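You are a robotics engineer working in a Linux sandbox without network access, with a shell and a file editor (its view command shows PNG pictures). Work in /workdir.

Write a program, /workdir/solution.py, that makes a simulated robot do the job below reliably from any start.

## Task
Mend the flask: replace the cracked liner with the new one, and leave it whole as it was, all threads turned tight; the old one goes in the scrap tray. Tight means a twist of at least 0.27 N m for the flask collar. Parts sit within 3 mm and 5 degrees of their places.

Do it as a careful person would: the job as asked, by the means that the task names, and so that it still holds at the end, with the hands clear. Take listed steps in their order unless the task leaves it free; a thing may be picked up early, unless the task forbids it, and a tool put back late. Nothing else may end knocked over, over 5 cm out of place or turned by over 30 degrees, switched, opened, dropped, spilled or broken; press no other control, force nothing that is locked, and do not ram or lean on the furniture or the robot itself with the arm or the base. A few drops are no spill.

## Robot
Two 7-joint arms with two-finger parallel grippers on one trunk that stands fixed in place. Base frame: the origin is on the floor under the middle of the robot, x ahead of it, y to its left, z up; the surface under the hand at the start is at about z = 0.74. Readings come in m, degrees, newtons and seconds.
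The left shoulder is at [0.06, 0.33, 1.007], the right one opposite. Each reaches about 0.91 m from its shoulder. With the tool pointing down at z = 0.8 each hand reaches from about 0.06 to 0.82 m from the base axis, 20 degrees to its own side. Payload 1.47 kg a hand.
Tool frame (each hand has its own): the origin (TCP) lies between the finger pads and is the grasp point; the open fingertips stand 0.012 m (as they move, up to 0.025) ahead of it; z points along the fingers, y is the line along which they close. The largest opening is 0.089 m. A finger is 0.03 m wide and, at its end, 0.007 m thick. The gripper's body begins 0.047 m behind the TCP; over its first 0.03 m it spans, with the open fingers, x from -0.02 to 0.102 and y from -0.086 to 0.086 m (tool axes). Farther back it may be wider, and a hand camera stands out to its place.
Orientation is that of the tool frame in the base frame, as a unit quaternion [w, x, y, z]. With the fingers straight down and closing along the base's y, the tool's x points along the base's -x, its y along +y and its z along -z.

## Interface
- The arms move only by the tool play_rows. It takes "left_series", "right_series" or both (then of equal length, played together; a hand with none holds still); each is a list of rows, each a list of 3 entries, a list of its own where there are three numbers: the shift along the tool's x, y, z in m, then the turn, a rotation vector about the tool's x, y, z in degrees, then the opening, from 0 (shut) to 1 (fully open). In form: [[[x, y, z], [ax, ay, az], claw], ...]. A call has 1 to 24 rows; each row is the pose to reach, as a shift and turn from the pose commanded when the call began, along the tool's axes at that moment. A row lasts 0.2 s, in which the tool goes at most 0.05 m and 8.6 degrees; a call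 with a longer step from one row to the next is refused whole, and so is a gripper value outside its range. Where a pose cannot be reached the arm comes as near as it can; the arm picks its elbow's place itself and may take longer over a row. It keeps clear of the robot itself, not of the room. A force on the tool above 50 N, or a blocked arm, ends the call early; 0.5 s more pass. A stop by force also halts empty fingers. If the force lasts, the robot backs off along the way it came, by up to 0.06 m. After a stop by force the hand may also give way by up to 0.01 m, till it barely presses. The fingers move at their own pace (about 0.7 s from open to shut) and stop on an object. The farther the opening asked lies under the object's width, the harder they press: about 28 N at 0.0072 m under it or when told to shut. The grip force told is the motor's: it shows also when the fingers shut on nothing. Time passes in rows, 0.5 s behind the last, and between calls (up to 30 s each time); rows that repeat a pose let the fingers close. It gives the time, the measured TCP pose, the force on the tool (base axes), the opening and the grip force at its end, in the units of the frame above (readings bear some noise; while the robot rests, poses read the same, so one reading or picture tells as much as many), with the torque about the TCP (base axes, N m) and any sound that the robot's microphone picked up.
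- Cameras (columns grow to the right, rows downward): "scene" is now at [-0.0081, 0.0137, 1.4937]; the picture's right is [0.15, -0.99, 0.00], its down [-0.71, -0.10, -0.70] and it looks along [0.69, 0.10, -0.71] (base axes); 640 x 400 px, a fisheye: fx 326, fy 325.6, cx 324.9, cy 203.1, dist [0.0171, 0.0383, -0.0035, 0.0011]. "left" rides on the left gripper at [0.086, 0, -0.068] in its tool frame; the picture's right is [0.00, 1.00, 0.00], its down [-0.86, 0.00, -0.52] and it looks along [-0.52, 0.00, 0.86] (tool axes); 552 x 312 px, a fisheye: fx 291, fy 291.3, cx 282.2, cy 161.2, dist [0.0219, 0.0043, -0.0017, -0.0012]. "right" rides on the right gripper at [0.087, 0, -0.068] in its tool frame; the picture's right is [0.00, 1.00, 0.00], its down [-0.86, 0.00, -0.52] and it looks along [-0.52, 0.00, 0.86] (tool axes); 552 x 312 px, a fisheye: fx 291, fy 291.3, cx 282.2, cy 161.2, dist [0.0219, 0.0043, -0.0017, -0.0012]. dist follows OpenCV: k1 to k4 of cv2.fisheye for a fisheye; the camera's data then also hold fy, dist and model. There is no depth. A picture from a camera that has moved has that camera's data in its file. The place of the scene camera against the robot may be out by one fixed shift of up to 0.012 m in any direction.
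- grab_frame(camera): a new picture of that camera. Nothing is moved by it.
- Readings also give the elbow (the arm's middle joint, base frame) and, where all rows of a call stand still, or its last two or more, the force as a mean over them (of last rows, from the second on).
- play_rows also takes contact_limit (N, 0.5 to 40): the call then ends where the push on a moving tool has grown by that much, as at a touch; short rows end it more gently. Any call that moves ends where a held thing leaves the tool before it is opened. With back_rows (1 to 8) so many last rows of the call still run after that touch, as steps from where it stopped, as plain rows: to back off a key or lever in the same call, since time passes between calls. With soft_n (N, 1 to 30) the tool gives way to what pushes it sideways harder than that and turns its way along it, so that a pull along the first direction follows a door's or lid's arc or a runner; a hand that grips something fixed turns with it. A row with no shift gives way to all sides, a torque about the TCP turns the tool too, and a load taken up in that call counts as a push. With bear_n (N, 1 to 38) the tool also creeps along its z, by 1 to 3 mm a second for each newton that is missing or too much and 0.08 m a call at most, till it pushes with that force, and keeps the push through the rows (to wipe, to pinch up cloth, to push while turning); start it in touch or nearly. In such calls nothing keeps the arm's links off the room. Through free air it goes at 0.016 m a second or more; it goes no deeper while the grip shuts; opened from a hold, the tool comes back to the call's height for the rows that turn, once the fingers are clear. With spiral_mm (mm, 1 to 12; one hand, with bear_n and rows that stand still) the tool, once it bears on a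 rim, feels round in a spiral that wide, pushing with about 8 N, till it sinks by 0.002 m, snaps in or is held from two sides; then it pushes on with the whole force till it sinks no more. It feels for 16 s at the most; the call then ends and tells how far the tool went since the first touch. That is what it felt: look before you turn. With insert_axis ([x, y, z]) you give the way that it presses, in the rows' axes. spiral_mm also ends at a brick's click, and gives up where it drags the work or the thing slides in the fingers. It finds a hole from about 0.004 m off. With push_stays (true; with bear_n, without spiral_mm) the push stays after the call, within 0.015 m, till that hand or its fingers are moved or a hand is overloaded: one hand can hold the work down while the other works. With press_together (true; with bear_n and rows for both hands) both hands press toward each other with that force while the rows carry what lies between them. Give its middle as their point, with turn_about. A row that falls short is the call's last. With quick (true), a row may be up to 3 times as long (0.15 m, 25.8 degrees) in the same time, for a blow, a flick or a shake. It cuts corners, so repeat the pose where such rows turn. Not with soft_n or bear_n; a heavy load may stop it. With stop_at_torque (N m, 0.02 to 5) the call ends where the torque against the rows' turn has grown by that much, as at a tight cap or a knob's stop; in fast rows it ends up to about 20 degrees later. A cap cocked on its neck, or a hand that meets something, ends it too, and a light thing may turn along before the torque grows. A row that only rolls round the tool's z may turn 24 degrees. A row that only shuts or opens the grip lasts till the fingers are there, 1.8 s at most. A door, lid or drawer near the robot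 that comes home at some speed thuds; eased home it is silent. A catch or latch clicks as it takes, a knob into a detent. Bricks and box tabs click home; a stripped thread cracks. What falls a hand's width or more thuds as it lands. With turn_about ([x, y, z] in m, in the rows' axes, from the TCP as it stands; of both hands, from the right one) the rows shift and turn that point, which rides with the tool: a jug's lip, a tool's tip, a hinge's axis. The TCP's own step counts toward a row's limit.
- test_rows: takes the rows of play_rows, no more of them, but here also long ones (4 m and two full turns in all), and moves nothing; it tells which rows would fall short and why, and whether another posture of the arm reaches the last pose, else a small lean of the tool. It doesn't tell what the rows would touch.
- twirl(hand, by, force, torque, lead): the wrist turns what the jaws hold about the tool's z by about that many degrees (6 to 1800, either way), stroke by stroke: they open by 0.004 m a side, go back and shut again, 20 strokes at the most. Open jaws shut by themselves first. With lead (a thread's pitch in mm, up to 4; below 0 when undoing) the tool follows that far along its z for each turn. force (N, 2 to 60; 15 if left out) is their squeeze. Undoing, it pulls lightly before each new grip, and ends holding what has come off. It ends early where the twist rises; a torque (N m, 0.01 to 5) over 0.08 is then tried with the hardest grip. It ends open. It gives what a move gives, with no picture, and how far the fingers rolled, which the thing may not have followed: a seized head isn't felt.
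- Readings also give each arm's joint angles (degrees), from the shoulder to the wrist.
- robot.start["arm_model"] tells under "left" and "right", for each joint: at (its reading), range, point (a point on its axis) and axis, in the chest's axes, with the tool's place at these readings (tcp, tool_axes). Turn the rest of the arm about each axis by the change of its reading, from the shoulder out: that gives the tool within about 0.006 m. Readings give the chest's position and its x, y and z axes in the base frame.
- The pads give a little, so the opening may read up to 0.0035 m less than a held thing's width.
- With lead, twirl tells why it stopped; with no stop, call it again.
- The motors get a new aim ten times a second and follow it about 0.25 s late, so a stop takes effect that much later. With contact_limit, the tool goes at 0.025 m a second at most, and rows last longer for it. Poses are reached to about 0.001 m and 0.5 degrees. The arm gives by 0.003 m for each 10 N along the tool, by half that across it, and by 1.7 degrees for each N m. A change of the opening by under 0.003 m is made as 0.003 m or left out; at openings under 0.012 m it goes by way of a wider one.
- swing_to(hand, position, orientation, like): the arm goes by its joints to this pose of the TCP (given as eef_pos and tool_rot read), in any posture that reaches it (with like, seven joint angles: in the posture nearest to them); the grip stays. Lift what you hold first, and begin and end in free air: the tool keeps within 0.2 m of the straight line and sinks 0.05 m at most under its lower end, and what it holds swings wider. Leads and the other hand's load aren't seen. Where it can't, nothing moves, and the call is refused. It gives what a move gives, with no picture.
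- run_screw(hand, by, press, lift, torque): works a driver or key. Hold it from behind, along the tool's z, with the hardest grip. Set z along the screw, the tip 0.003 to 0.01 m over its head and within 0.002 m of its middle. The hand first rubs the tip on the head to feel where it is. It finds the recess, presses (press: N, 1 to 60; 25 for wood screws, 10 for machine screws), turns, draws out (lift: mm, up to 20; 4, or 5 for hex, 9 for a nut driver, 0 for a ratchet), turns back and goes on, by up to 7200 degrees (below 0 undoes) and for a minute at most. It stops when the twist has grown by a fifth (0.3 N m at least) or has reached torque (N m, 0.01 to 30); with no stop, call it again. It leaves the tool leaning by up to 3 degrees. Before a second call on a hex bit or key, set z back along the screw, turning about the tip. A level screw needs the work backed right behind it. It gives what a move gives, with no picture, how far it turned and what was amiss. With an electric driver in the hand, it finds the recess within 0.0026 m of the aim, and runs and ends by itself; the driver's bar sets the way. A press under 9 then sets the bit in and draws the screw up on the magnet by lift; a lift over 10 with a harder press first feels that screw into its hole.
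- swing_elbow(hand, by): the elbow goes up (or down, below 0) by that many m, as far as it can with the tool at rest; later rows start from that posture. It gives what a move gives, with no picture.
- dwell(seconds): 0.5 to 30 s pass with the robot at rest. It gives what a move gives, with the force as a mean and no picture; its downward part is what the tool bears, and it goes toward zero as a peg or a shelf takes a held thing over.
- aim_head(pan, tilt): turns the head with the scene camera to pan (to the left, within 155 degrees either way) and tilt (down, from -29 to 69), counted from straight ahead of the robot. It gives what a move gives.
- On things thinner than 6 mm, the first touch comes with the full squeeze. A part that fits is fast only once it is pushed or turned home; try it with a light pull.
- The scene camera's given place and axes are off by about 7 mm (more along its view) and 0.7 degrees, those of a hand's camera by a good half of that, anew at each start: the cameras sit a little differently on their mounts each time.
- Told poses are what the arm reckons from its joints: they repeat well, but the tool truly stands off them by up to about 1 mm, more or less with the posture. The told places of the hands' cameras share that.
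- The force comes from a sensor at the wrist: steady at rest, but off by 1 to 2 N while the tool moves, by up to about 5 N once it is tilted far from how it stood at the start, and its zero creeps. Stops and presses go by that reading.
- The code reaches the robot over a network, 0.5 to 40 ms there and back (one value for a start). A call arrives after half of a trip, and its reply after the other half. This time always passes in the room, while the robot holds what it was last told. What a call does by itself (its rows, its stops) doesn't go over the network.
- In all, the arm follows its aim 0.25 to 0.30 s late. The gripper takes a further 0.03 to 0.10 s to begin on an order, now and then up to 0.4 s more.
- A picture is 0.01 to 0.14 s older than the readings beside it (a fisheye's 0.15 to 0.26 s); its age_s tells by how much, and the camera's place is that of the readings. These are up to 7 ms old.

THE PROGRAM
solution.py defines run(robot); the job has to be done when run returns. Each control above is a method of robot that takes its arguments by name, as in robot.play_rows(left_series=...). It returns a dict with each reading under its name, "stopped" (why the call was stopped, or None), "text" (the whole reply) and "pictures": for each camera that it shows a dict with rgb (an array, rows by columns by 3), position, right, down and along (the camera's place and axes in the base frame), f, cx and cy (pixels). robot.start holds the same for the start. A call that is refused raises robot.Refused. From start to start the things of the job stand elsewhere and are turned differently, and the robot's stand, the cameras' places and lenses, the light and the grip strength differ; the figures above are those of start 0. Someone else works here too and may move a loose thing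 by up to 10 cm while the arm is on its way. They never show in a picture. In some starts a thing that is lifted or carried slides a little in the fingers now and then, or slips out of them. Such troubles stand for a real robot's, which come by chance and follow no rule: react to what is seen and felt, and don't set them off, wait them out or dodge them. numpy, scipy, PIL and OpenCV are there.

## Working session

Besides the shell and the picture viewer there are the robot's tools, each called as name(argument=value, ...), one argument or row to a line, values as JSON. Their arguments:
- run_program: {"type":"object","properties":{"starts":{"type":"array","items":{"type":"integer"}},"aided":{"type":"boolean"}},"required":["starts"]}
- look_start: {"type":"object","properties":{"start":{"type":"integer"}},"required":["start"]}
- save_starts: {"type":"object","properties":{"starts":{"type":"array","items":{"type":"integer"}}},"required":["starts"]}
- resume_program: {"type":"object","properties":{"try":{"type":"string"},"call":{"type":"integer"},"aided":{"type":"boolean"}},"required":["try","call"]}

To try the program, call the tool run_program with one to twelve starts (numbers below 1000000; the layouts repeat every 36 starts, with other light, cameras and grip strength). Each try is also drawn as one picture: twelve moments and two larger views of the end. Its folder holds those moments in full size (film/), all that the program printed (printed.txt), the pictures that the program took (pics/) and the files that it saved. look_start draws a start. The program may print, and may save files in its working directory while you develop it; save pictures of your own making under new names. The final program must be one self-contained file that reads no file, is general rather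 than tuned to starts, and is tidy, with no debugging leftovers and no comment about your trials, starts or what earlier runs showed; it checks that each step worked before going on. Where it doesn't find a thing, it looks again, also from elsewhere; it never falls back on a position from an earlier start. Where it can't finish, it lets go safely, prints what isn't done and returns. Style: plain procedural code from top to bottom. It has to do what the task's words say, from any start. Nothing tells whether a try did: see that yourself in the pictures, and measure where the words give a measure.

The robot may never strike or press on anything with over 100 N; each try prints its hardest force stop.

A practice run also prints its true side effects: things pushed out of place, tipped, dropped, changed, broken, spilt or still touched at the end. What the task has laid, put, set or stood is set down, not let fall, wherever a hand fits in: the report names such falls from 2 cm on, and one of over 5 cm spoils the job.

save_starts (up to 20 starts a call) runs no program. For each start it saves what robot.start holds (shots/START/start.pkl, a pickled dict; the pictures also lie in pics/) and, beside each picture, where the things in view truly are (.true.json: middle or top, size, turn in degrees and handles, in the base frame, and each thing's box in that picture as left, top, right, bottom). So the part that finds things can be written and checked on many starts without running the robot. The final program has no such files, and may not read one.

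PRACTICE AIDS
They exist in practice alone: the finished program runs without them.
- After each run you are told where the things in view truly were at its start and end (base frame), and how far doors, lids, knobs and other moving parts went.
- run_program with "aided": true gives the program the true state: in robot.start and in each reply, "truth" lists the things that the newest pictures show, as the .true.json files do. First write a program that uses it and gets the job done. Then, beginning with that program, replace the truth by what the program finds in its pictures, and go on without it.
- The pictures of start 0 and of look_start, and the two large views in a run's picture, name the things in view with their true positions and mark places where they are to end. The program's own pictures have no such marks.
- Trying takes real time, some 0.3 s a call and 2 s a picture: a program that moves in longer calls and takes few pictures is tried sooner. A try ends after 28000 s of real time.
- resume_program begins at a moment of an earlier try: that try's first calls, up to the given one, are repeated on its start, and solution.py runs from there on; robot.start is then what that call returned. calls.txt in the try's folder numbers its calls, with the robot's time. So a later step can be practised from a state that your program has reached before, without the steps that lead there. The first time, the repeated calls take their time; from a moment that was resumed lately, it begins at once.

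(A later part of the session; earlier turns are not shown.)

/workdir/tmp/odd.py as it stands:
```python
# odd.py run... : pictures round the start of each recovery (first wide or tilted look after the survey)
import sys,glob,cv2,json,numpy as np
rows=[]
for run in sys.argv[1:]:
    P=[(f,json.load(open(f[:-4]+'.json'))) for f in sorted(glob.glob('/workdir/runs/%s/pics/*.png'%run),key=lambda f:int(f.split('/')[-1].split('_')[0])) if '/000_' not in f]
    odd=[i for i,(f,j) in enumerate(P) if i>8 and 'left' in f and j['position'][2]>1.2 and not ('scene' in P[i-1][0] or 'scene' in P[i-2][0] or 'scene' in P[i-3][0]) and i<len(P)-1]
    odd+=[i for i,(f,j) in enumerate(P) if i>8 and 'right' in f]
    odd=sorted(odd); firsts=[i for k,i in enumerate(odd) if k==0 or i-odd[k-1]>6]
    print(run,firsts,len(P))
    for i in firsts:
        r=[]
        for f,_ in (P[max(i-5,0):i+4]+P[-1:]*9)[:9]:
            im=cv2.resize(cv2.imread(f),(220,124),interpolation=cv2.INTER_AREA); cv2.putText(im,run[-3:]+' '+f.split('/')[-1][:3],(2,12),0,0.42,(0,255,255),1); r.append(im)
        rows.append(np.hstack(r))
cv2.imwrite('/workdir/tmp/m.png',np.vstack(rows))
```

View /workdir/tmp/m.png

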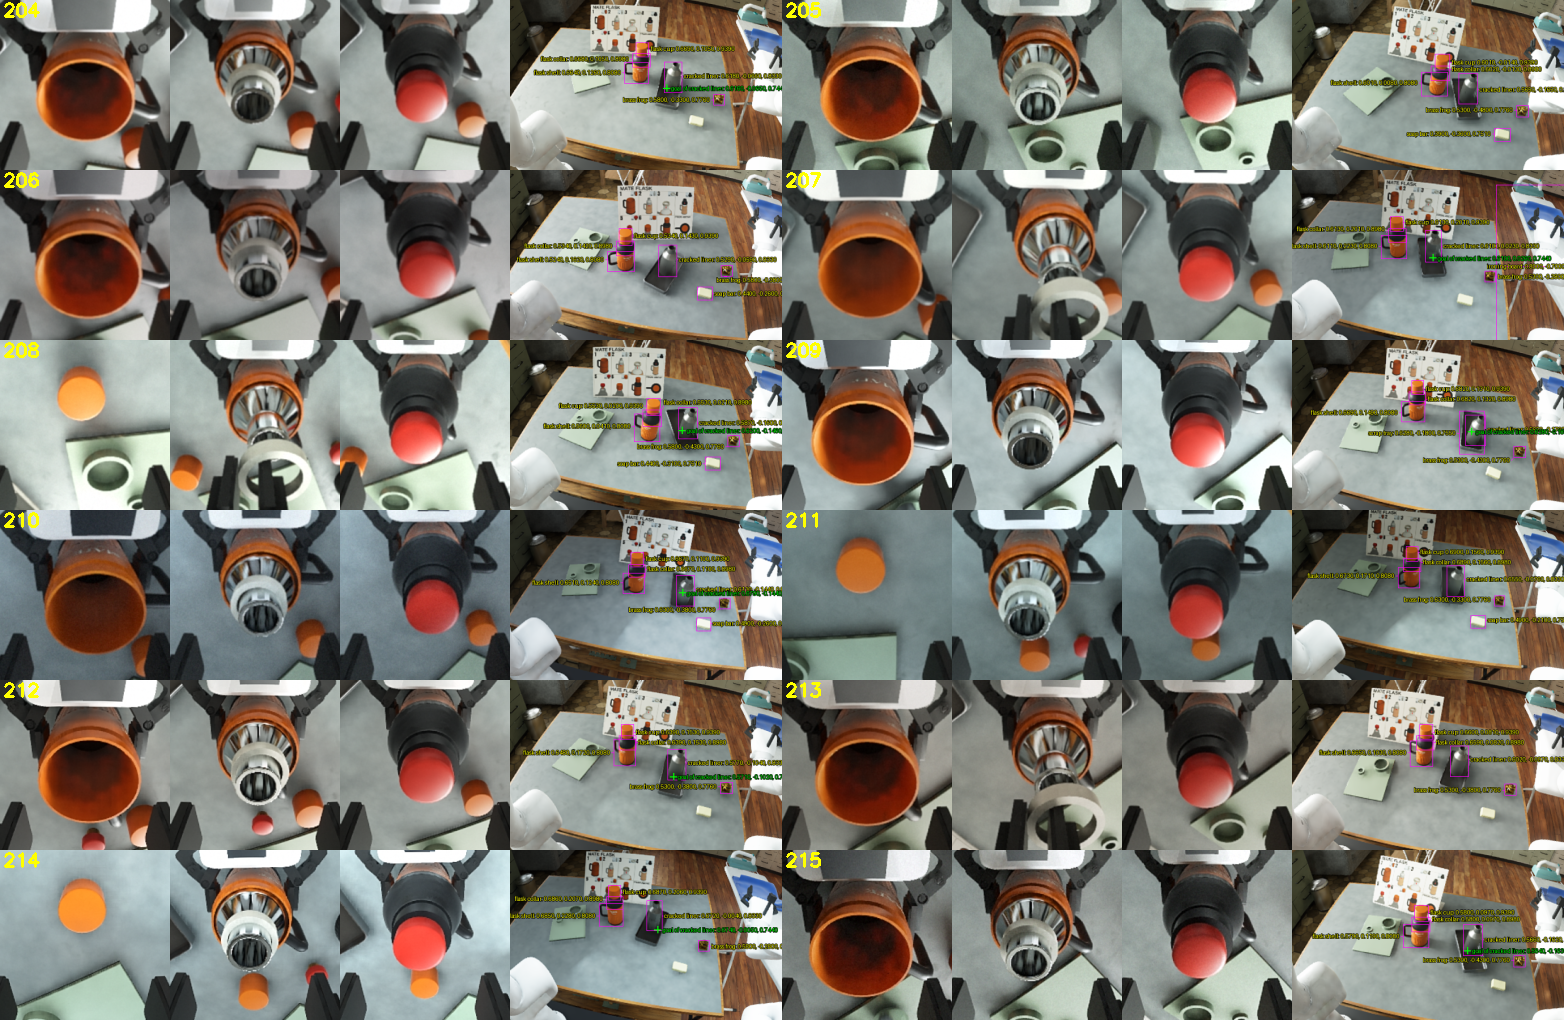

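View /workdir/tmp/m2.png

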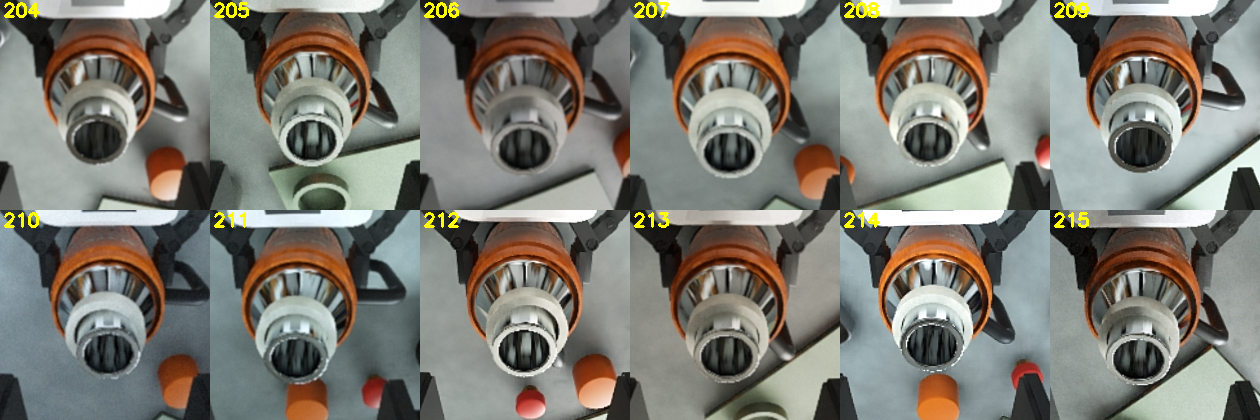

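```bash
cd /workdir; sed -n 900,1330p solution.py
```

```text
            hand_room = 0.03 if tall else hand_bearing(thing, spot - UP * foot)[1]
        else:
            hulls = [hand_hull(WIDE) @ pointing(outward(spot), degrees).T for degrees in (lean, -25)]
            hand_room = room_around(spot + UP * 0.03 + np.concatenate(hulls), obstacles())
        if hand_room > 0.015:
            return spot
    raise Stuck('there is no room to put the %s down' % thing)


# ---------------------------------------------------------------- the survey

def fold_away(hand):
    """Swings an arm aside. The right one turns its wrist over only there, far from the things on the table."""
    if hand == 'left':
        return swing('left', np.array([0.22, 0.68, 1.15]), pointing(335), [-65, -20, 0, 110, 0, 90, -90])
    if abs(now.reading['right_joint angles'][4] - SIDE_POSTURE[4]) > 70:
        swing('right', np.array([0.30, -0.55, 1.15]), pointing(137), [-40, -20, 0, 110, 0, 90, -170])
    return swing('right', np.array([0.62, -0.43, 1.12]), sideways(170, 22), SIDE_POSTURE)


def look_down(x, y):
    """A picture straight down on this point from well above everything."""
    rise_to(1.08)
    p, R = np.array([x - 0.04, y, 1.13]), pointing(0, 31)
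    if not swing('left', p, R):
        move('left', p, R)
    return look('left')


def look_over_table():
    """A picture from the head, with both arms out of its way."""
    rise_to(1.08)
    fold_away('left')
    fold_away('right')
    now.reading = now.robot.aim_head(pan=12, tilt=52)
    return look('scene')


def spot_tray(view, near, radius):
    """Finds the tray in this picture, or else in a further one from the left hand or from the head."""
    for next_view in (lambda: view, lambda: look_down(0.48, -0.05), look_over_table):
        now.tray = find_tray(next_view(), near, radius)
        if now.tray.score > 0.35:
            return
    raise Stuck('the scrap tray was not found')


def find_flask(scene, views):
    """Finds the whole flask and its handle in the head's picture, or else in those from the left hand."""
    for chosen in ([scene], views):
        origin, score = search(chosen, WHOLE, np.array([0.6, 0.05, TABLE]), 0.45)
        if score > 0.5:
            now.flask = origin
            now.handle = handle_bearing([(v, search([v], WHOLE, origin, 0.03)[0]) for v in [scene] + views[-2:]])
            return
    raise Stuck('the flask was not found standing whole')


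def survey():
    """Finds the flask, the tray, the bare table and the likeliest place of the new liner."""
    scene = look_over_table()
    views = [look_down(x, y) for x, y in LOOKOUTS[:4]]
    find_flask(scene, views)
    now.places['new liner'] = search(views, ['liner'], np.array([0.64, 0.38, TABLE + 0.001]), 0.28, [now.flask])[0]
    now.bare = bare_table(views[0], np.array([0.42, 0.52, TABLE])) | bare_table(views[3], np.array([0.4, 0.16, TABLE]))
    now.bare &= ~(parts_board(views[0]) | parts_board(views[1]))
    spot_tray(scene, now.flask, 0.45)
    park_left()


def park_left():
    rise_to(1.08)
    go_to(np.array([0.40, 0.52, 1.13]), pointing(0, 31))


# ---------------------------------------------------------------- the right hand and the shell

def right_to(z, back, lift=0, **options):
    """Moves the right hand to a height, so far short of the flask's axis."""
    R = sideways(now.side, lift)
    return move('right', at_height(now.flask, z) - back * R[:, 2], R, **options)


def outer_parts():
    return [name for name in WHOLE if name in now.stack]


def spot_flask():
    """A picture from the right hand and the flask's place in it; no place if it is not about where it should be."""
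    view = look('right')
    origin, score = search([view], outer_parts(), now.flask, 0.1)
    return view, origin if score > 0.25 and apart(origin, now.flask) < 0.04 else None


def reach_for_shell():
    """Brings the open right hand down beside the flask, clear of its handle, and learns on the way how its camera
    sits. Tells whether the flask stood where it had been seen."""
    sides = outward(now.flask, 'right') + 180 + np.array(sorted(range(-60, 91, 3), key=abs))
    for now.side in sides[np.abs(wrap(sides - now.handle)) >= 90]:
        if swing('right', at_height(now.flask + 0.11 * heading(now.side), 1.07), sideways(now.side, 22), SIDE_POSTURE):
            break
    else:
        raise Stuck('the right hand does not reach the flask')
    now.mount['right'], sightings = np.zeros(6), []
    for veer, z, roll in ((0, 0.92, 10), (22, 0.91, -45), (0, 0.88, 0)):
        side = now.side + veer
        move('right', at_height(now.flask + 0.105 * heading(side), z), sideways(side) @ turn([0, 0, roll]))
        sightings.append(spot_flask())
        if sightings[-1][1] is None:
            return False
    now.mount['right'], now.flask, score = mounting_error(sightings, outer_parts())
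    front = at_height(now.flask + 0.075 * heading(now.side), SIDE_GRIP)
    move('right', front + UP * 0.02, sideways(now.side, -DIP))
    return score > 0.25 and move('right', front, touch=5, step=0.004) and face_shell()


def face_shell():
    """Looks at the flask from just before it and lines the open right hand up with it. Tells whether it is there."""
    origin = spot_flask()[1]
    if origin is None:
        return False
    now.flask = origin
    return move('right', at_height(now.flask + 0.065 * heading(now.side), SIDE_GRIP))


def grasp_shell(dip):
    """Closes the right hand on the shell, which stands between or just before its fingers. Tells whether it has it."""
    release('right', WIDE)
    for _ in range(3):
        at = at_height(now.flask + (0.002 + 0.0006 * dip) * heading(now.side), SIDE_GRIP)
        if move('right', at, sideways(now.side, -dip), touch=3, step=0.004):
            grip('right', 0)
            if abs(width('right') - 0.0794) < 0.003:
                now.held['right'] = SimpleNamespace(thing='flask', width=width('right'))
                return True
            grip('right', WIDE)
        move('right', at_height(now.flask + 0.075 * heading(now.side), SIDE_GRIP), sideways(now.side, -DIP), step=0.01)
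        if not face_shell():
            break
    return False


def hold_shell(dip):
    if not grasp_shell(dip):
        raise Stuck('the right hand did not get hold of the shell')


def carry_flask(to, side, high=False):
    """Carries the flask just above the table and sets it down, with the right hand on this side of it."""
    hand = at_height(to + 0.006 * heading(side), SIDE_GRIP)
    for _ in range(4):
        hold_shell(DIP)
        # Once it is lifted the hand needs less dip, which keeps its wrist away from a joint's end.
        lift, dip = (0.045, 0) if high or from_tray(np.linspace(now.flask, to, 20)).min() < 0.06 else (0.018, 4)
        try:
            move('right', now.aim['right'][0] + UP * lift, sideways(now.side, -dip), step=0.01)
            if not move('right', hand + UP * lift, sideways(side, -dip), step=0.02):
                raise Stuck('the flask could not be carried')
            if all(move('right', hand + UP * z, sideways(side, -DIP), step=0.002, touch=3) for z in (0.006, -0.012)):
                raise Stuck('the flask found no table under it')
        except Astray:
            pass
        finally:
            p, R = tool('right')
            turned = wrap(bearing(-R[:, 2]) - now.side)
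            now.side, now.handle = now.side + turned, now.handle + turned
            now.flask = at_height(p - 0.006 * heading(now.side), TABLE)
        # A flask that has slid down in the grip hangs on a finger by its handle till the hand is lowered.
        release('right', WIDE)
        move('right', at_height(p, SIDE_GRIP), sideways(now.side, -DIP), step=0.002, touch=6)
        if apart(now.flask, to) < 0.01 and abs(wrap(now.side - side)) < 5:
            return
    raise Stuck('the flask keeps slipping')


def withdraw_right():
    """Opens the right hand and takes it back from the flask and up."""
    release('right', WIDE)
    if apart(now.aim['right'][0], now.flask) < 0.07:
        move('right', at_height(now.flask + 0.075 * heading(now.side), now.aim['right'][0][2] + 0.003), step=0.01)
    back = now.flask + 0.11 * heading(now.side)
    move('right', at_height(back, max(now.aim['right'][0][2], 0.90)), step=0.02)
    move('right', at_height(back, 1.07), sideways(now.side, 22))
    fold_away('right')


def set_up_flask():
    for _ in range(3):
        if reach_for_shell() and grasp_shell(DIP):
            break
        withdraw_right()
        survey()
    else:
        raise Stuck('the right hand did not get to the flask')
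    now.home, now.home_handle = now.flask, now.handle
    spot = work_spot()
    carry_flask(spot, outward(spot, 'right') + 180)
    hold_shell(0)


def calibrate_left():
    """Learns how the left camera sits, and the flask's exact place, by circling over the flask."""
    for _ in range(2):
        now.mount['left'], sightings = np.zeros(6), []
        for roll, z in ((150, 1.02), (60, 1.02), (-30, 1.02), (-120, 1.02), (-120, 1.10), (60, 1.10)):
            go_to(at_height(now.flask, z), pointing(outward(now.flask) + roll))
            view = look('left')
            sightings.append((view, search([view], WHOLE, now.flask, 0.02)[0]))
        now.mount['left'], origin, score = mounting_error(sightings, WHOLE)
        if score > 0.45 and apart(origin, now.flask) < 0.012:
            now.flask = origin
            return
    raise Stuck('the left camera does not show the flask where it stands')


def regain_shell():
    """Has the right hand hold the shell again, if it had left it."""
    if not now.held['right']:
        park_left()
        if not reach_for_shell():
            raise Stuck('the flask is not where it was left')
        hold_shell(0)


def put_flask_back():
    """Carries the flask to where it stood, and looks whether it stands there whole."""
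    park_left()
    for _ in range(3):
        regain_shell()
        carry_flask(now.home, now.side + wrap(now.home_handle - now.handle))
        withdraw_right()
        find_flask(look_over_table(), [look_down(x, y) for x, y in LOOKOUTS[2:4]])
        if apart(now.flask, now.home) < 0.05:
            return
    raise Stuck('the flask did not stay in its place')


# ---------------------------------------------------------------- the left hand and the loose parts

def hand_pose(thing, origin):
    """The left hand's orientation for taking or standing a thing here."""
    if part_of(thing) == 'liner':
        return pointing(outward(origin), LEAN)
    return pointing(now.side if apart(origin, now.flask) < 0.02 else hand_bearing(thing, origin)[0])


def note_held(thing, origin, axis):
    """Notes a thing's pose in the left hand, whose fingers have centred it or, of the seal, its wall."""
    p, R = tool('left')
    beside = 0.0214 - width('left') / 2 if ways(thing).beside else 0
    middle = (origin + axis * mid_height(thing) - p) @ R * [1, 0, 1] + [0, beside, 0]
    axis = unit(axis @ R * [1, 0, 1])
    now.held['left'] = SimpleNamespace(thing=thing, width=width('left'), origin=middle - axis * mid_height(thing),
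                                       axis=axis)
    now.places.pop(thing, None)
    now.stack = [t for t in now.stack if t != thing]


def held_origin():
    p, R = tool('left')
    return p + R @ now.held['left'].origin


def take(thing, origin, axis, at, R, size):
    """Lowers the left hand to a point where a thing is so wide, grips it and lifts it clear."""
    way = ways(thing)
    gape = way.gape + size - way.width
    above = at + 0.05 * (axis if axis[2] > 0.8 else UP)
    grip('left', gape)
    go_to(above, R)
    move('left', at, touch=3, step=0.004)
    if np.linalg.norm(now.aim['left'][0] - at) < 0.004:
        grip('left', 0)
    if abs(width('left') - size) > 0.0045 or now.opening['left']:
        grip('left', gape)
        move('left', above, step=0.01)
        raise Astray('the %s could not be gripped' % thing)
    note_held(thing, origin, axis)
    on_flask = apart(at, now.flask) < 0.025
    if on_flask and thing == 'collar':
        unscrew()
    shift_by('left', UP * 0.012, step=0.002)
    shift_by('left', UP * (way.entry if on_flask else 0.01), step=0.008)


def take_standing(thing, origin):
    way, R = ways(thing), hand_pose(thing, origin)
    take(thing, origin, UP, origin + UP * way.grip + way.beside * R[:, 1], R, way.width)


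def unscrew():
    for _ in range(3):
        now.reading = now.robot.twirl(hand='left', by=-1500, force=25, lead=-3)
        now.aim['left'] = tool('left')
        if 'come off' in now.reading['text']:
            return
    release('left', ways('collar').gape)
    raise Stuck('the collar did not come off')


def set_down(spot, R):
    """Lowers what the left hand holds onto a spot, by touch, and lets go. Gives where its middle then is."""
    held = now.held['left']
    middle = R @ (held.origin + held.axis * mid_height(held.thing))
    p = at_height(spot - middle, spot[2] - (left_hull() @ R.T)[:, 2].min())
    go_to(p + UP * 0.03, R)
    for _ in range(2):
        if move('left', p - UP * 0.012, step=0.002, touch=2):
            raise Stuck('the %s found nothing to stand on' % held.thing)
        if now.aim['left'][0][2] < p[2] + 0.005:
            break
    if now.aim['left'][0][2] > p[2] + 0.02:
        raise Stuck('something is in the way of the %s' % held.thing)
    release('left', ways(held.thing).gape + held.width - ways(held.thing).width)
    return p + middle


def stand(spot):
    """Stands what the left hand holds on a spot and looks whether it stays there."""
    held = now.held['left']
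    origin = spot - UP * extent(held.thing)[1]
    R = hand_pose(held.thing, origin)
    set_down(spot, swivel(R @ held.axis, UP) @ R)
    now.places[held.thing] = origin
    if held.thing == 'seal':
        # The ring may cling to the finger inside it. Pushed down and toward its middle, the finger comes free.
        shift_by('left', 0.003 * R[:, 1] - UP * 0.007, step=0.001, touch=20)
    move('left', at_height(now.aim['left'][0], origin[2] + ways(held.thing).grip + 0.06), step=0.012)
    if not see_standing(held.thing, 0.01) > ways(held.thing).sure:
        raise Astray('the %s did not stay standing' % held.thing)


def see_standing(thing, radius):
    """Looks for a thing that should stand within radius of its noted place, notes the new one and gives the match."""
    others = [origin for t, origin in now.places.items() if t != thing] + [now.flask] * (radius > 0.05)
    now.places[thing], score = search([look('left')], [part_of(thing)], now.places[thing], radius,
                                      [p for p in others if apart(p, now.places[thing]) > 0.07])
    return score


def locate(thing):
    """Finds a standing thing from well above it and again from close by, till both looks agree."""
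    way = ways(thing)
    grip('left', max(way.gape, 0.06))
    for _ in range(3):
        R = hand_pose(thing, now.places[thing])
        go_to(now.places[thing] + UP * (way.grip + 0.06) - 0.1 * R[:, 2], R)
        if see_standing(thing, 0.13) < 0.35:
            break
        origin = now.places[thing]
        if not is_handy(thing, origin):
            break
        go_to(origin + UP * (way.grip + 0.06), hand_pose(thing, origin))
        if see_standing(thing, 0.01) > way.sure and apart(now.places[thing], origin) < 0.012:
            return
    raise Astray('the %s does not stand where it should' % thing)


def is_handy(thing, origin):
    """Whether the left hand has the room and the reach to take a thing that stands here."""
    R = hand_pose(thing, origin)
    at = origin + UP * ways(thing).grip + ways(thing).beside * R[:, 1]
    return (room_around(at + hand_hull(ways(thing).gape) @ R.T, obstacles([thing])) > 0.003
            and posture('left', at + UP * 0.06, R) is not None)


def fetch(thing):
    locate(thing)
    take_standing(thing, now.places[thing])


def see_top(names):
    """The origin of these topmost parts of the flask, seen by the left hand from above."""
    top = now.flask + UP * extent(names[-1])[2]
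    grip('left', 0.07)
    go_to(top + UP * 0.055, pointing(now.side))
    return look_at_top(names)


def look_at_top(names):
    view = look('left')
    view.floor = TABLE + extent(names[-1])[2] - 0.02
    return search([view], names, now.flask, 0.005)[0]


def see_held():
    """Measures how the part sits in the left hand. A slide, and more so a tilt, has to show clearly to be believed."""
    held = now.held['left']
    names, height = [part_of(held.thing)], ways(held.thing).grip - 0.015
    view = look('left')
    p, R = view.tool
    level = frame(held.axis, np.array([1.0, 0, 0]))

    def pose(x):
        axis = turn([0, x[3], 0]) @ held.axis
        return p + R @ (held.origin + level @ x[:3] + height * (held.axis - axis)), R @ axis

    def scored(start, spread, doubt):
        x = start + fit(lambda d: [(view, names, *pose(start + d))], spread, (5, 3, 2))
        return match(view, outline(names, *pose(x), view.eye))[0] - doubt, x

    shifts = np.mgrid[-8:9, :1, -15:6].reshape(3, -1).T * 0.0012
    guesses = [scored(np.zeros(4), [0.003, 0.001, 1e-5, 0.01], 0)]
    for tilt in (0, -16, -8, 8, 16):
        shape = outline(names, *pose(np.array([0, 0, 0, tilt])), view.eye)
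        start = np.array([*shifts[match(view, shape, shifts @ (R @ level).T, 1.5).argmax()], tilt])
        guesses.append(scored(start, [0.004, 0.001, 0.004, 3 if tilt else 0.01], 0.22 if tilt else 0.07))
    origin, axis = pose(max(guesses, key=lambda g: g[0])[1])
    held.origin, held.axis = (origin - p) @ R, axis @ R


def press_top(thing, origin):
    """Presses on a part's top with the fingertips. Tells whether it is then at its proper height."""
    way = ways(thing)
    top = at_height(origin, TABLE + extent(thing)[2] + finger_reach(way.span))
    rise_to(top[2] + 0.03, step=0.01)
    move('left', top + UP * 0.03, pointing(now.side))
    grip('left', way.span)
    if not move('left', top - UP * 0.007, step=0.002, touch=3):
        now.reading = now.robot.play_rows(left_series=[[[0, 0, 0], [0, 0, 0], way.span / WIDE]] * 8, bear_n=way.push)
        now.aim['left'] = tool('left')[0], now.aim['left'][1]
    proud = tool('left')[0][2] - top[2]
    rise_to(top[2] + 0.03, step=0.01)
    return -0.0045 < proud < 0.002


# ---------------------------------------------------------------- things that have gone astray

def close_looks(top):
    """Three pictures, all round, from close above this highest point that a thing may have."""
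    short = max(apart(top, SHOULDER['left']) - 0.66, 0)
```

```bash
cd /workdir; python3 tmp/odd.py 062_start204 062_start206 062_start208 062_start210 062_start212 062_start214; cat tmp/sp.py; head -30 runs/062_start214/calls.txt; cat runs/062_start214/printed.txt; ls runs/062_start214
```

```text
062_start204 [43] 68
062_start206 [43, 54, 73, 84, 95, 106, 117] 133
062_start208 [16, 23] 65
062_start210 [] 63
062_start212 [34, 68] 77
062_start214 [] 60
# sp.py run from to : sheet of the program's pictures
import sys,glob,cv2,numpy as np,os
run=sys.argv[1]; a,b=int(sys.argv[2]),int(sys.argv[3]); cols=int(sys.argv[4]) if len(sys.argv)>4 else 5
w=1800//cols; h=int(w*312/552)
ims=[]
for f in sorted(glob.glob('/workdir/runs/%s/pics/*.png'%run)):
    n=int(os.path.basename(f).split('_')[0])
    if a<=n<=b:
        im=cv2.resize(cv2.imread(f),(w,h),interpolation=cv2.INTER_AREA); cv2.putText(im,os.path.basename(f)[:-4],(3,14),0,0.5,(0,255,255),1); ims.append(im)
while len(ims)%cols: ims.append(ims[0]*0)
cv2.imwrite('/workdir/tmp/m.png',np.vstack([np.hstack(ims[i:i+cols]) for i in range(0,len(ims),cols)]))
1 3.3 s swing_to
2 5.7 s swing_to
3 12.8 s swing_to
4 13.9 s aim_head
5 14.9 s dwell
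6 14.9 s grab_frame
7 16.7 s swing_to
8 17.7 s dwell
9 17.7 s grab_frame
10 20.1 s swing_to
11 21.1 s dwell
12 21.1 s grab_frame
13 23.6 s swing_to
14 24.6 s dwell
15 24.6 s grab_frame
16 26.9 s swing_to
17 27.9 s dwell
18 28.0 s grab_frame
19 41.9 s swing_to
20 42.6 s play_rows
21 46.6 s swing_to
22 48.1 s play_rows
23 49.1 s dwell
24 49.1 s grab_frame
25 53.4 s play_rows
26 54.4 s dwell
27 54.4 s grab_frame
28 58.7 s play_rows
29 59.7 s dwell
30 59.7 s grab_frame
The flask is mended and the old liner is in the scrap tray.
calls.txt
film
film.png
pics
printed.txt
solution.py
```

View /workdir/tmp/m.png

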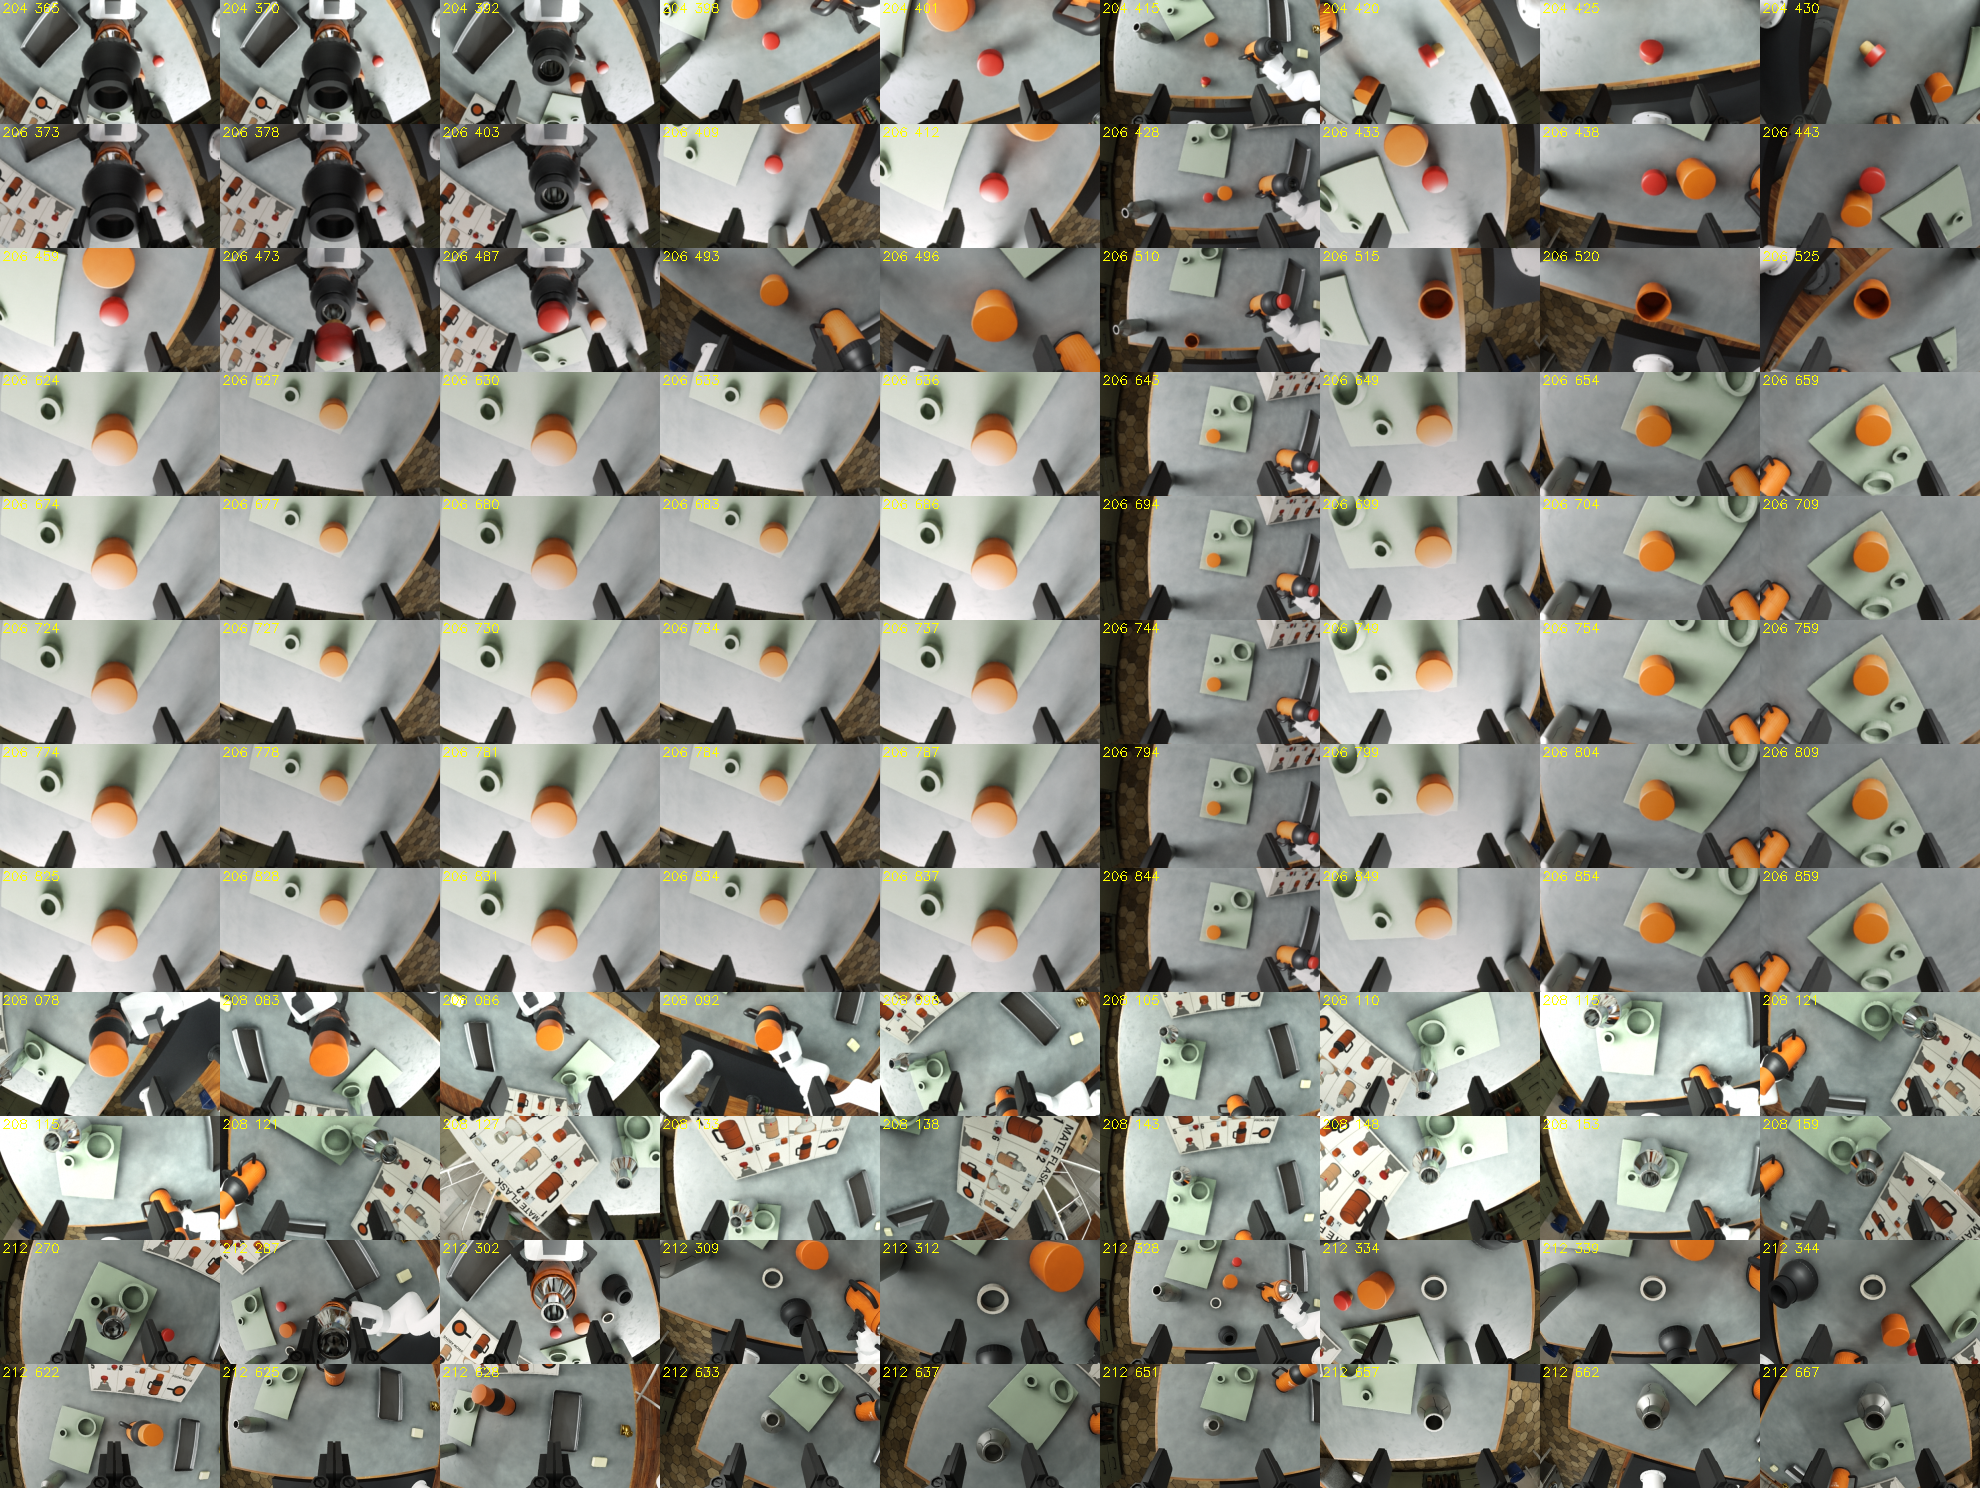

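```bash
cd /workdir; sed -n 1326,1760p solution.py
```

```text
# ---------------------------------------------------------------- things that have gone astray

def close_looks(top):
    """Three pictures, all round, from close above this highest point that a thing may have."""
    short = max(apart(top, SHOULDER['left']) - 0.66, 0)
    p = top + UP * (0.075 + short / 2) - short * heading(outward(top))
    views = []
    for roll in (-120, 0, 120):
        R = frame(top - UP * 0.05 - p, heading(outward(top) + roll))
        go_to(at_height(p, max(p[2], clear_height(p, R))), R)
        views.append(look('left'))
    return views


def seek(thing, near):
    """Looks for a thing on the flask and from ever farther round near. Gives its pose, or None."""
    radius, foot, top = extent(thing)
    grip('left', WIDE)
    if apart(near, now.flask) < 0.12:
        views = close_looks(now.flask + UP * (top + max(ways(thing).entry, 0.04)))
        for view in views:
            view.floor = TABLE + extent('shell')[2] + 0.002
        found = search_freely(views, thing, perched_poses(thing, now.flask), 0.02)
        if found.score > 0.55:
            return found
    empty = []
    for x, y in [near[:2]] + sorted(LOOKOUTS, key=lambda spot: apart(spot, near)):
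        view = without(look_down(x, y), obstacles())
        for _ in range(2):
            rough = search_freely([view], thing, resting_poses(thing, [min(x, 0.72), y, TRAY_FLOOR]), 0.2, empty)
            if rough.score < 0.35:
                break
            spot = at_height(rough.middle, TRAY_FLOOR)
            empty.append(spot)
            if apart(spot, SHOULDER['left']) > 0.9 or spot[0] < 0.22:
                continue
            try:
                views = [without(v, obstacles()) for v in close_looks(spot + UP * (max(top - foot, 2 * radius) + 0.01))]
            except Stuck:
                continue
            found = search_freely(views, thing, resting_poses(thing, spot), 0.02)
            if found.score > ways(thing).sure and found.weight > 0:
                return found
    return None


def is_on_edge(thing, found):
    return thing == 'seal' and found.axis[2] <= 0.8


def is_on_flask(found):
    return apart(found.middle, now.flask) < 0.05


def possible_grips(thing, found):
    """Grips (point, orientation, width) on a thing: from its top if it stands or leans a little, else by a waist.
    For a seal on its edge they are the poses from which it can be pushed over."""
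    way, (radii, heights), axis = ways(thing), profile(thing), found.axis
    if is_on_edge(thing, found):
        return [(found.middle + UP * (0.012 + finger_reach(0)) - 0.025 * R[:, 1], R, 0)
                for R in [pointing(bearing(axis) + degrees) for degrees in (-110, -90, -70, 70, 90, 110)]]
    ground = found.origin[2] + lowest(thing, axis)
    grips = []
    leans = [LEAN] if part_of(thing) == 'liner' else [0] if thing == 'seal' else [0, LEAN]
    for roll in range(-180, 180, 20) if axis[2] > 0.7 else ():
        for R in [swivel(UP, axis) @ pointing(outward(found.middle) + roll, lean) for lean in leans]:
            grips.append((found.origin + axis * way.grip + way.beside * R[:, 1], R, way.width))
    bearings = [bearing(axis)] if abs(axis[2]) < 0.97 else outward(found.middle) + np.arange(-135, 136, 45)
    for waist in () if is_on_flask(found) else way.waists:
        size = 2 * np.interp(waist, heights, radii)
        for R in [pointing(degrees, lean) for degrees in bearings for lean in (-25, -10, 10, 30, 50)]:
            at = found.origin + axis * waist - 0.01 * R[:, 2]
            grips.append((at_height(at, max(at[2], ground + 0.002 - (hand_hull(size) @ R.T)[:, 2].min())), R, size))
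    return grips


def lean_to_stand(axis):
    """The lean of the hand at which a thing stands upright whose axis in the tool frame is this one."""
    return (np.degrees(np.arctan2(axis[0], -axis[2])) + 20) % 360 - 20


def best_grip(thing, found, tried, but=()):
    """Of the untried grips with room and within reach, the one that brings a thing nearest to upright; or None."""
    rated = []
    for at, R, size in possible_grips(thing, found):
        if any(np.linalg.norm(at - p) < 0.015 and np.linalg.norm(R - Q) < 0.3 for p, Q, _ in tried):
            continue
        hull = at + hand_hull(min(ways(thing).gape + size - ways(thing).width, WIDE)) @ R.T
        body = (hull[12:] - found.origin) @ frame(found.axis, np.array([0.9, 0.3, 0.2]))
        room = room_around(hull, obstacles(['flask'] if is_on_flask(found) else but))
        if room > 0.003 and not within(thing, body, 0.004).any():
            lean = lean_to_stand(found.axis @ R) if size else 0
            rated.append((lean - 1000 * min(room, 0.03), at, R, size))
    for _, at, R, size in sorted(rated, key=lambda r: r[0]):
        if posture('left', at, R) is not None:
            return at, R, size
    return None


def set_right(thing, found, at, R, size):
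    """Takes a thing and sets it down on a clear spot: upright, or lying if the hand cannot lean that far."""
    grip('left', WIDE)
    rise_to(1.03)
    swing('left', at_height(at, max(at[2] + 0.1, 1.03)), R, posture('left', at, R))
    take(thing, found.origin, found.axis, at, R, size)
    needed, most = lean_to_stand(now.held['left'].axis), ways(thing).lean
    lean = min(needed if needed < most + 30 else needed - 90 + ways(thing).lies[0], most)
    if needed < LEAN + 5:
        spot = parking_spot(thing)
        stand(spot)
        return spot
    spot = parking_spot(thing, lean)
    R = pointing(outward(spot), lean)
    level = pointing(outward(spot), -10)
    go_to(at_height(spot, clear_height(spot, level)), level)
    set_down(spot, R)
    shift_by('left', -0.05 * R[:, 2], step=0.01)
    return spot


def push_over(at, R):
    """Tips over the seal where it stands on its edge."""
    grip('left', 0)
    go_to(at + UP * 0.03, R)
    if move('left', at, step=0.004, touch=3):
        shift_by('left', 0.033 * R[:, 1], step=0.004, touch=4)


def strip_finger():
    """Feels whether the seal hangs on a finger, and if so rubs it off on the table. Tells whether it did hang there."""
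    grip('left', 0)
    if width('left') < 0.004:
        return False
    note_held('seal', tool('left')[0] - UP * ways('seal').grip, UP)
    try:
        stand(parking_spot('seal'))
    except Astray:
        pass
    now.places.pop('seal', None)
    return True


def make_room(thing, found, tried):
    """Takes away what keeps the left hand from a thing: the right hand, another part or the flask."""
    others = sorted(now.places, key=lambda other: apart(now.places[other], found.middle))
    for but in [['right hand']] + [[other] for other in others] + [['right hand', 'flask']]:
        if best_grip(thing, found, tried, but):
            break
    else:
        if not best_grip(thing, found, tried, others + but):
            raise Stuck('the hand cannot get at the %s' % thing)
        if others and apart(now.places[others[0]], found.middle) < apart(now.flask, found.middle):
            but = others[:1]
    if 'flask' in but:
        regain_shell()
        spot = work_spot(found.middle)
        carry_flask(spot, outward(spot, 'right') + 180, high=True)
        hold_shell(0)
    elif 'right hand' in but:
        withdraw_right()
    else:
        move_aside(but[0], thing, found)


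def move_aside(other, thing, found):
    """Parks another part away from a thing that has gone astray."""
    try:
        fetch(other)
        now.places[thing] = at_height(found.middle, TABLE - extent(thing)[1])
        try:
            stand(parking_spot(other))
        finally:
            del now.places[thing]
    except Astray:
        recover(other)


def put_right(thing, found, tried):
    """Takes one step toward having a thing stand where the hand can take it. Gives where it should then be."""
    origin = found.middle - UP * mid_height(thing)
    if found.axis[2] > 0.985 and parking_room(thing, origin) > -0.04 and is_handy(thing, origin):
        now.places[thing] = origin
    elif thing == 'seal' and apart(origin, now.flask) < 0.006:
        go_to(now.flask + UP * 0.25, pointing(now.side))
        if press_top(thing, origin):
            now.stack.append(thing)
    elif chosen := best_grip(thing, found, tried):
        tried.append(chosen)
        if not is_on_edge(thing, found):
            return set_right(thing, found, *chosen)
        push_over(*chosen[:2])
    else:
        make_room(thing, found, tried)
    return origin


def recover(thing):
    """Finds a thing that has gone astray and stands it on the table. A seal round the neck is pressed back instead."""
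    near, holding, tried = now.places.pop(thing, now.aim['left'][0]), bool(now.held['right']), []
    now.stack = [t for t in now.stack if t != thing]
    grip('left', max(width('left'), ways(thing).gape))
    rise_to(1.05, step=0.02)
    for _ in range(14):
        if thing == 'seal' and strip_finger():
            near = now.aim['left'][0]
        elif found := seek(thing, near):
            try:
                near = put_right(thing, found, tried)
            except Astray:
                near = now.places.pop(thing, now.aim['left'][0])
        elif now.held['right']:
            withdraw_right()
            near = now.flask + 0.13 * heading(now.side)
        else:
            raise Stuck('the %s was not found' % thing)
        if thing in now.places or thing in now.stack:
            return regain_shell() if holding else None
    raise Stuck('the %s could not be stood up' % thing)


# ---------------------------------------------------------------- taking the flask apart

def check_spare():
    try:
        locate('new liner')
    except Astray:
        recover('new liner')


def take_off(thing):
    """Takes the topmost part off the flask and stands it on the table."""
    for _ in range(7):
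        try:
            if thing == 'seal':
                take_seal()
            else:
                take_standing(thing, see_top([part_of(thing)]))
            stand(parking_spot(thing))
        except Astray:
            recover(thing)
        if thing in now.places:
            return
    raise Stuck('the %s did not come off' % thing)


def take_seal():
    """The seal squashes in a grip once it is off the neck, so it has to leave the neck held by its wall. The right
    hand slides it up round a left finger that stands on the neck and holds the liner down."""
    way, R = ways('seal'), pointing(now.side + 90)
    grip('left', 0.06)
    go_to(now.flask + UP * (way.grip + 0.085), R)
    unloaded = load()
    release('right', WIDE)
    right_to(SIDE_GRIP, 0.075)
    right_to(TABLE + 0.173, 0.075, 15)
    grip('right', 0.065)
    if right_to(TABLE + 0.173, 0.012, 15, touch=2, step=0.004):
        grip('right', 0.0395)
    if 0.0405 < width('right') < 0.047:
        move('left', now.flask + UP * (way.grip + 0.06) + way.beside * R[:, 1])
        at = look_at_top(['liner']) + UP * (way.grip + way.rest) + way.beside * R[:, 1]
        grip('left', way.gape)
        move('left', at + UP * 0.008, step=0.01)
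        move('left', at - UP * 0.006, step=0.001, touch=2)
        shift_by('right', UP * 0.005, step=0.001)
        shift_by('right', UP * 0.016, step=0.002, touch=5)
        grip('left', 0)
    grip('right', 0.065)
    right_to(now.aim['right'][0][2], 0.075, 15)
    grip('right', WIDE)
    right_to(SIDE_GRIP, 0.075)
    hold_shell(0)
    if abs(width('left') - way.width) < 0.003:
        note_held('seal', tool('left')[0] - UP * way.grip, UP)
        shift_by('left', UP * 0.012, step=0.002)
        if load() < unloaded + 1.3:
            return
        shift_by('left', -UP * 0.012, step=0.001, touch=4)
    release('left', way.gape)
    raise Astray('the seal did not come free')


# ---------------------------------------------------------------- building it up

def put_on(thing):
    for _ in range(7):
        try:
            insert(thing)
        except Astray:
            recover(thing)
        if thing in now.stack:
            return
    raise Stuck('the %s did not go into its place' % thing)


def insert(thing):
    """Fetches a part, lowers it into its place in the flask and makes it fast. If it won't go in, stands it aside."""
    way = ways(thing)
    target, anchor = see_top(way.guide), tool('right')[0]
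    fetch(thing)
    held, R = now.held['left'], hand_pose(thing, now.flask)
    go_to(target + UP * (way.entry + 0.025) - R @ held.origin, R)
    for tries in (1, 16, 16):
        see_held()
        target, anchor = at_height(target + tool('right')[0] - anchor, TABLE), tool('right')[0]
        R = swivel(R @ held.axis, UP) @ R
        move('left', target + UP * (way.entry + 0.004) - R @ held.origin, R, step=0.005)
        if lower_in(thing, tries):
            break
        shift_by('left', UP * (way.entry + 0.025 + TABLE - held_origin()[2]), step=0.005)
    else:
        return stand(parking_spot(thing))
    release('left', way.gape)
    if thing == 'collar':
        screw_tight()
    if not press_top(thing, target):
        raise Astray('the %s does not sit in its place' % thing)
    now.stack.append(thing)


def lower_in(thing, tries):
    """Lowers the lined-up part. Where it meets a rim, it is lifted and tried again a little aside, in ever wider
    circles. Tells whether it went down to its rest."""
    way = ways(thing)
    middle, level, count = None, 1.0, 0
    for _ in range(tries):
        if middle is not None:
            count += 1
            shift_by('left', UP * 0.004, step=0.004)
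            aside = middle + 0.8 * way.play * np.sqrt(count) * heading(137.5 * count)
            if not move('left', at_height(aside, now.aim['left'][0][2]), step=0.002, touch=5):
                return False
        shift_by('left', UP * (TABLE + way.rest - 0.005 - held_origin()[2]), step=0.003 if middle is None else 0.002,
                 touch=3)
        proud = held_origin()[2] - TABLE - way.rest
        if proud < 0.002:
            return True
        if proud < level - 0.0012:
            middle, level, count = now.aim['left'][0], proud, 0
    return False


def screw_tight():
    way = ways('collar')
    move('left', at_height(now.aim['left'][0], TABLE + way.grip + way.rest), step=0.004, touch=3)
    for _ in range(4):
        now.reading = now.robot.twirl(hand='left', by=1500, force=25, lead=3, torque=0.42)
        now.aim['left'] = tool('left')
        if 'torque asked' in now.reading['text'] and stands_twist():
            return
    raise Astray('the collar did not get tight')


def stands_twist():
    """Tries the collar with a slow turn in the hardest grip. Tells whether it stands more than the twist asked for."""
    grip('left', 0)
    rows = [[[0, 0, 0], [0, 0, 0.4 * k], 0] for k in range(1, 25)]
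    now.reading = now.robot.play_rows(left_series=rows, stop_at_torque=0.36)
    tight = 'torque grew' in (now.reading['stopped'] or '')
    grip('left', ways('collar').gape)
    now.aim['left'] = tool('left')
    return tight


# ---------------------------------------------------------------- clearing up

def scrap_old_liner():
    """Stands the old liner in the tray, as near to its middle as the hand reaches."""
    for _ in range(7):
        x, y, _ = now.tray.middle
        spot_tray(look_down(min(x, 0.64) - 0.03, max(y, -0.05)), now.tray.middle, 0.2)
        if from_tray(now.places['old liner']) < -0.02:
            fold_away('left')
            return
        offsets = np.linspace(-0.07, 0.07, 15)
        spots = at_height(now.tray.middle, TRAY_FLOOR) + offsets[:, None] * heading(now.tray.bearing)
        reach = np.linalg.norm((spots - SHOULDER['left'])[:, :2], axis=1)
        before_flask = np.array([min(now.flask[0] - 0.16, 0.45), now.flask[1], 1.0])
        try:
            fetch('old liner')
            go_to(before_flask, pointing(outward(before_flask), LEAN))
            stand(spots[(np.abs(offsets) + 10 * np.maximum(reach - 0.72, 0)).argmin()])
        except Astray:
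            recover('old liner')
            if now.held['right'] or apart(now.flask, now.home) > 0.05:
                put_flask_back()
    raise Stuck('the old liner did not stay in the tray')


def let_go():
    """Sets down what the hands hold and takes them away."""
    if now.held['left']:
        try:
            spot = parking_spot(now.held['left'].thing)
            set_down(spot, hand_pose(now.held['left'].thing, spot))
        except Exception as trouble:
            print('The left hand could not set down what it held: %s.' % trouble)
            now.held['left'] = None
    rise_to(1.08, step=0.02)
    fold_away('left')
    if now.held['right']:
        now.held['right'] = None
        move('right', at_height(now.aim['right'][0], SIDE_GRIP), step=0.002, touch=3)
    if now.side is not None and apart(tool('right')[0], now.flask) < 0.15:
        withdraw_right()


def run(robot):
    hands = ('left', 'right')
    now.robot, now.reading = robot, robot.start
    now.aim = {hand: tool(hand) for hand in hands}
    now.opening = {hand: WIDE for hand in hands}
    now.held = {hand: None for hand in hands}
    now.mount = {hand: np.zeros(6) for hand in hands}
    now.flask, now.side, now.places = None, None, {}
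    now.stack = ['shell', 'old liner', 'seal', 'collar', 'stopper', 'cup']

    steps = [('find the things', survey), ('take hold of the flask', set_up_flask),
             ('measure the flask', calibrate_left), ('look at the new liner', check_spare)]
    steps += [('take off the ' + t, take_off, t) for t in ('cup', 'stopper', 'collar', 'seal', 'old liner')]
    steps += [('fit the ' + t, put_on, t) for t in ('new liner', 'seal', 'collar', 'stopper', 'cup')]
    steps += [('put the flask back', put_flask_back), ('scrap the old liner', scrap_old_liner)]
    for i, (_, step, *arguments) in enumerate(steps):
        try:
            step(*arguments)
        except Exception as trouble:
            print('Stopped: %s. Not done: %s.' % (trouble, ', '.join(s[0] for s in steps[i:])))
            let_go()
            return
    print('The flask is mended and the old liner is in the scrap tray.')
```

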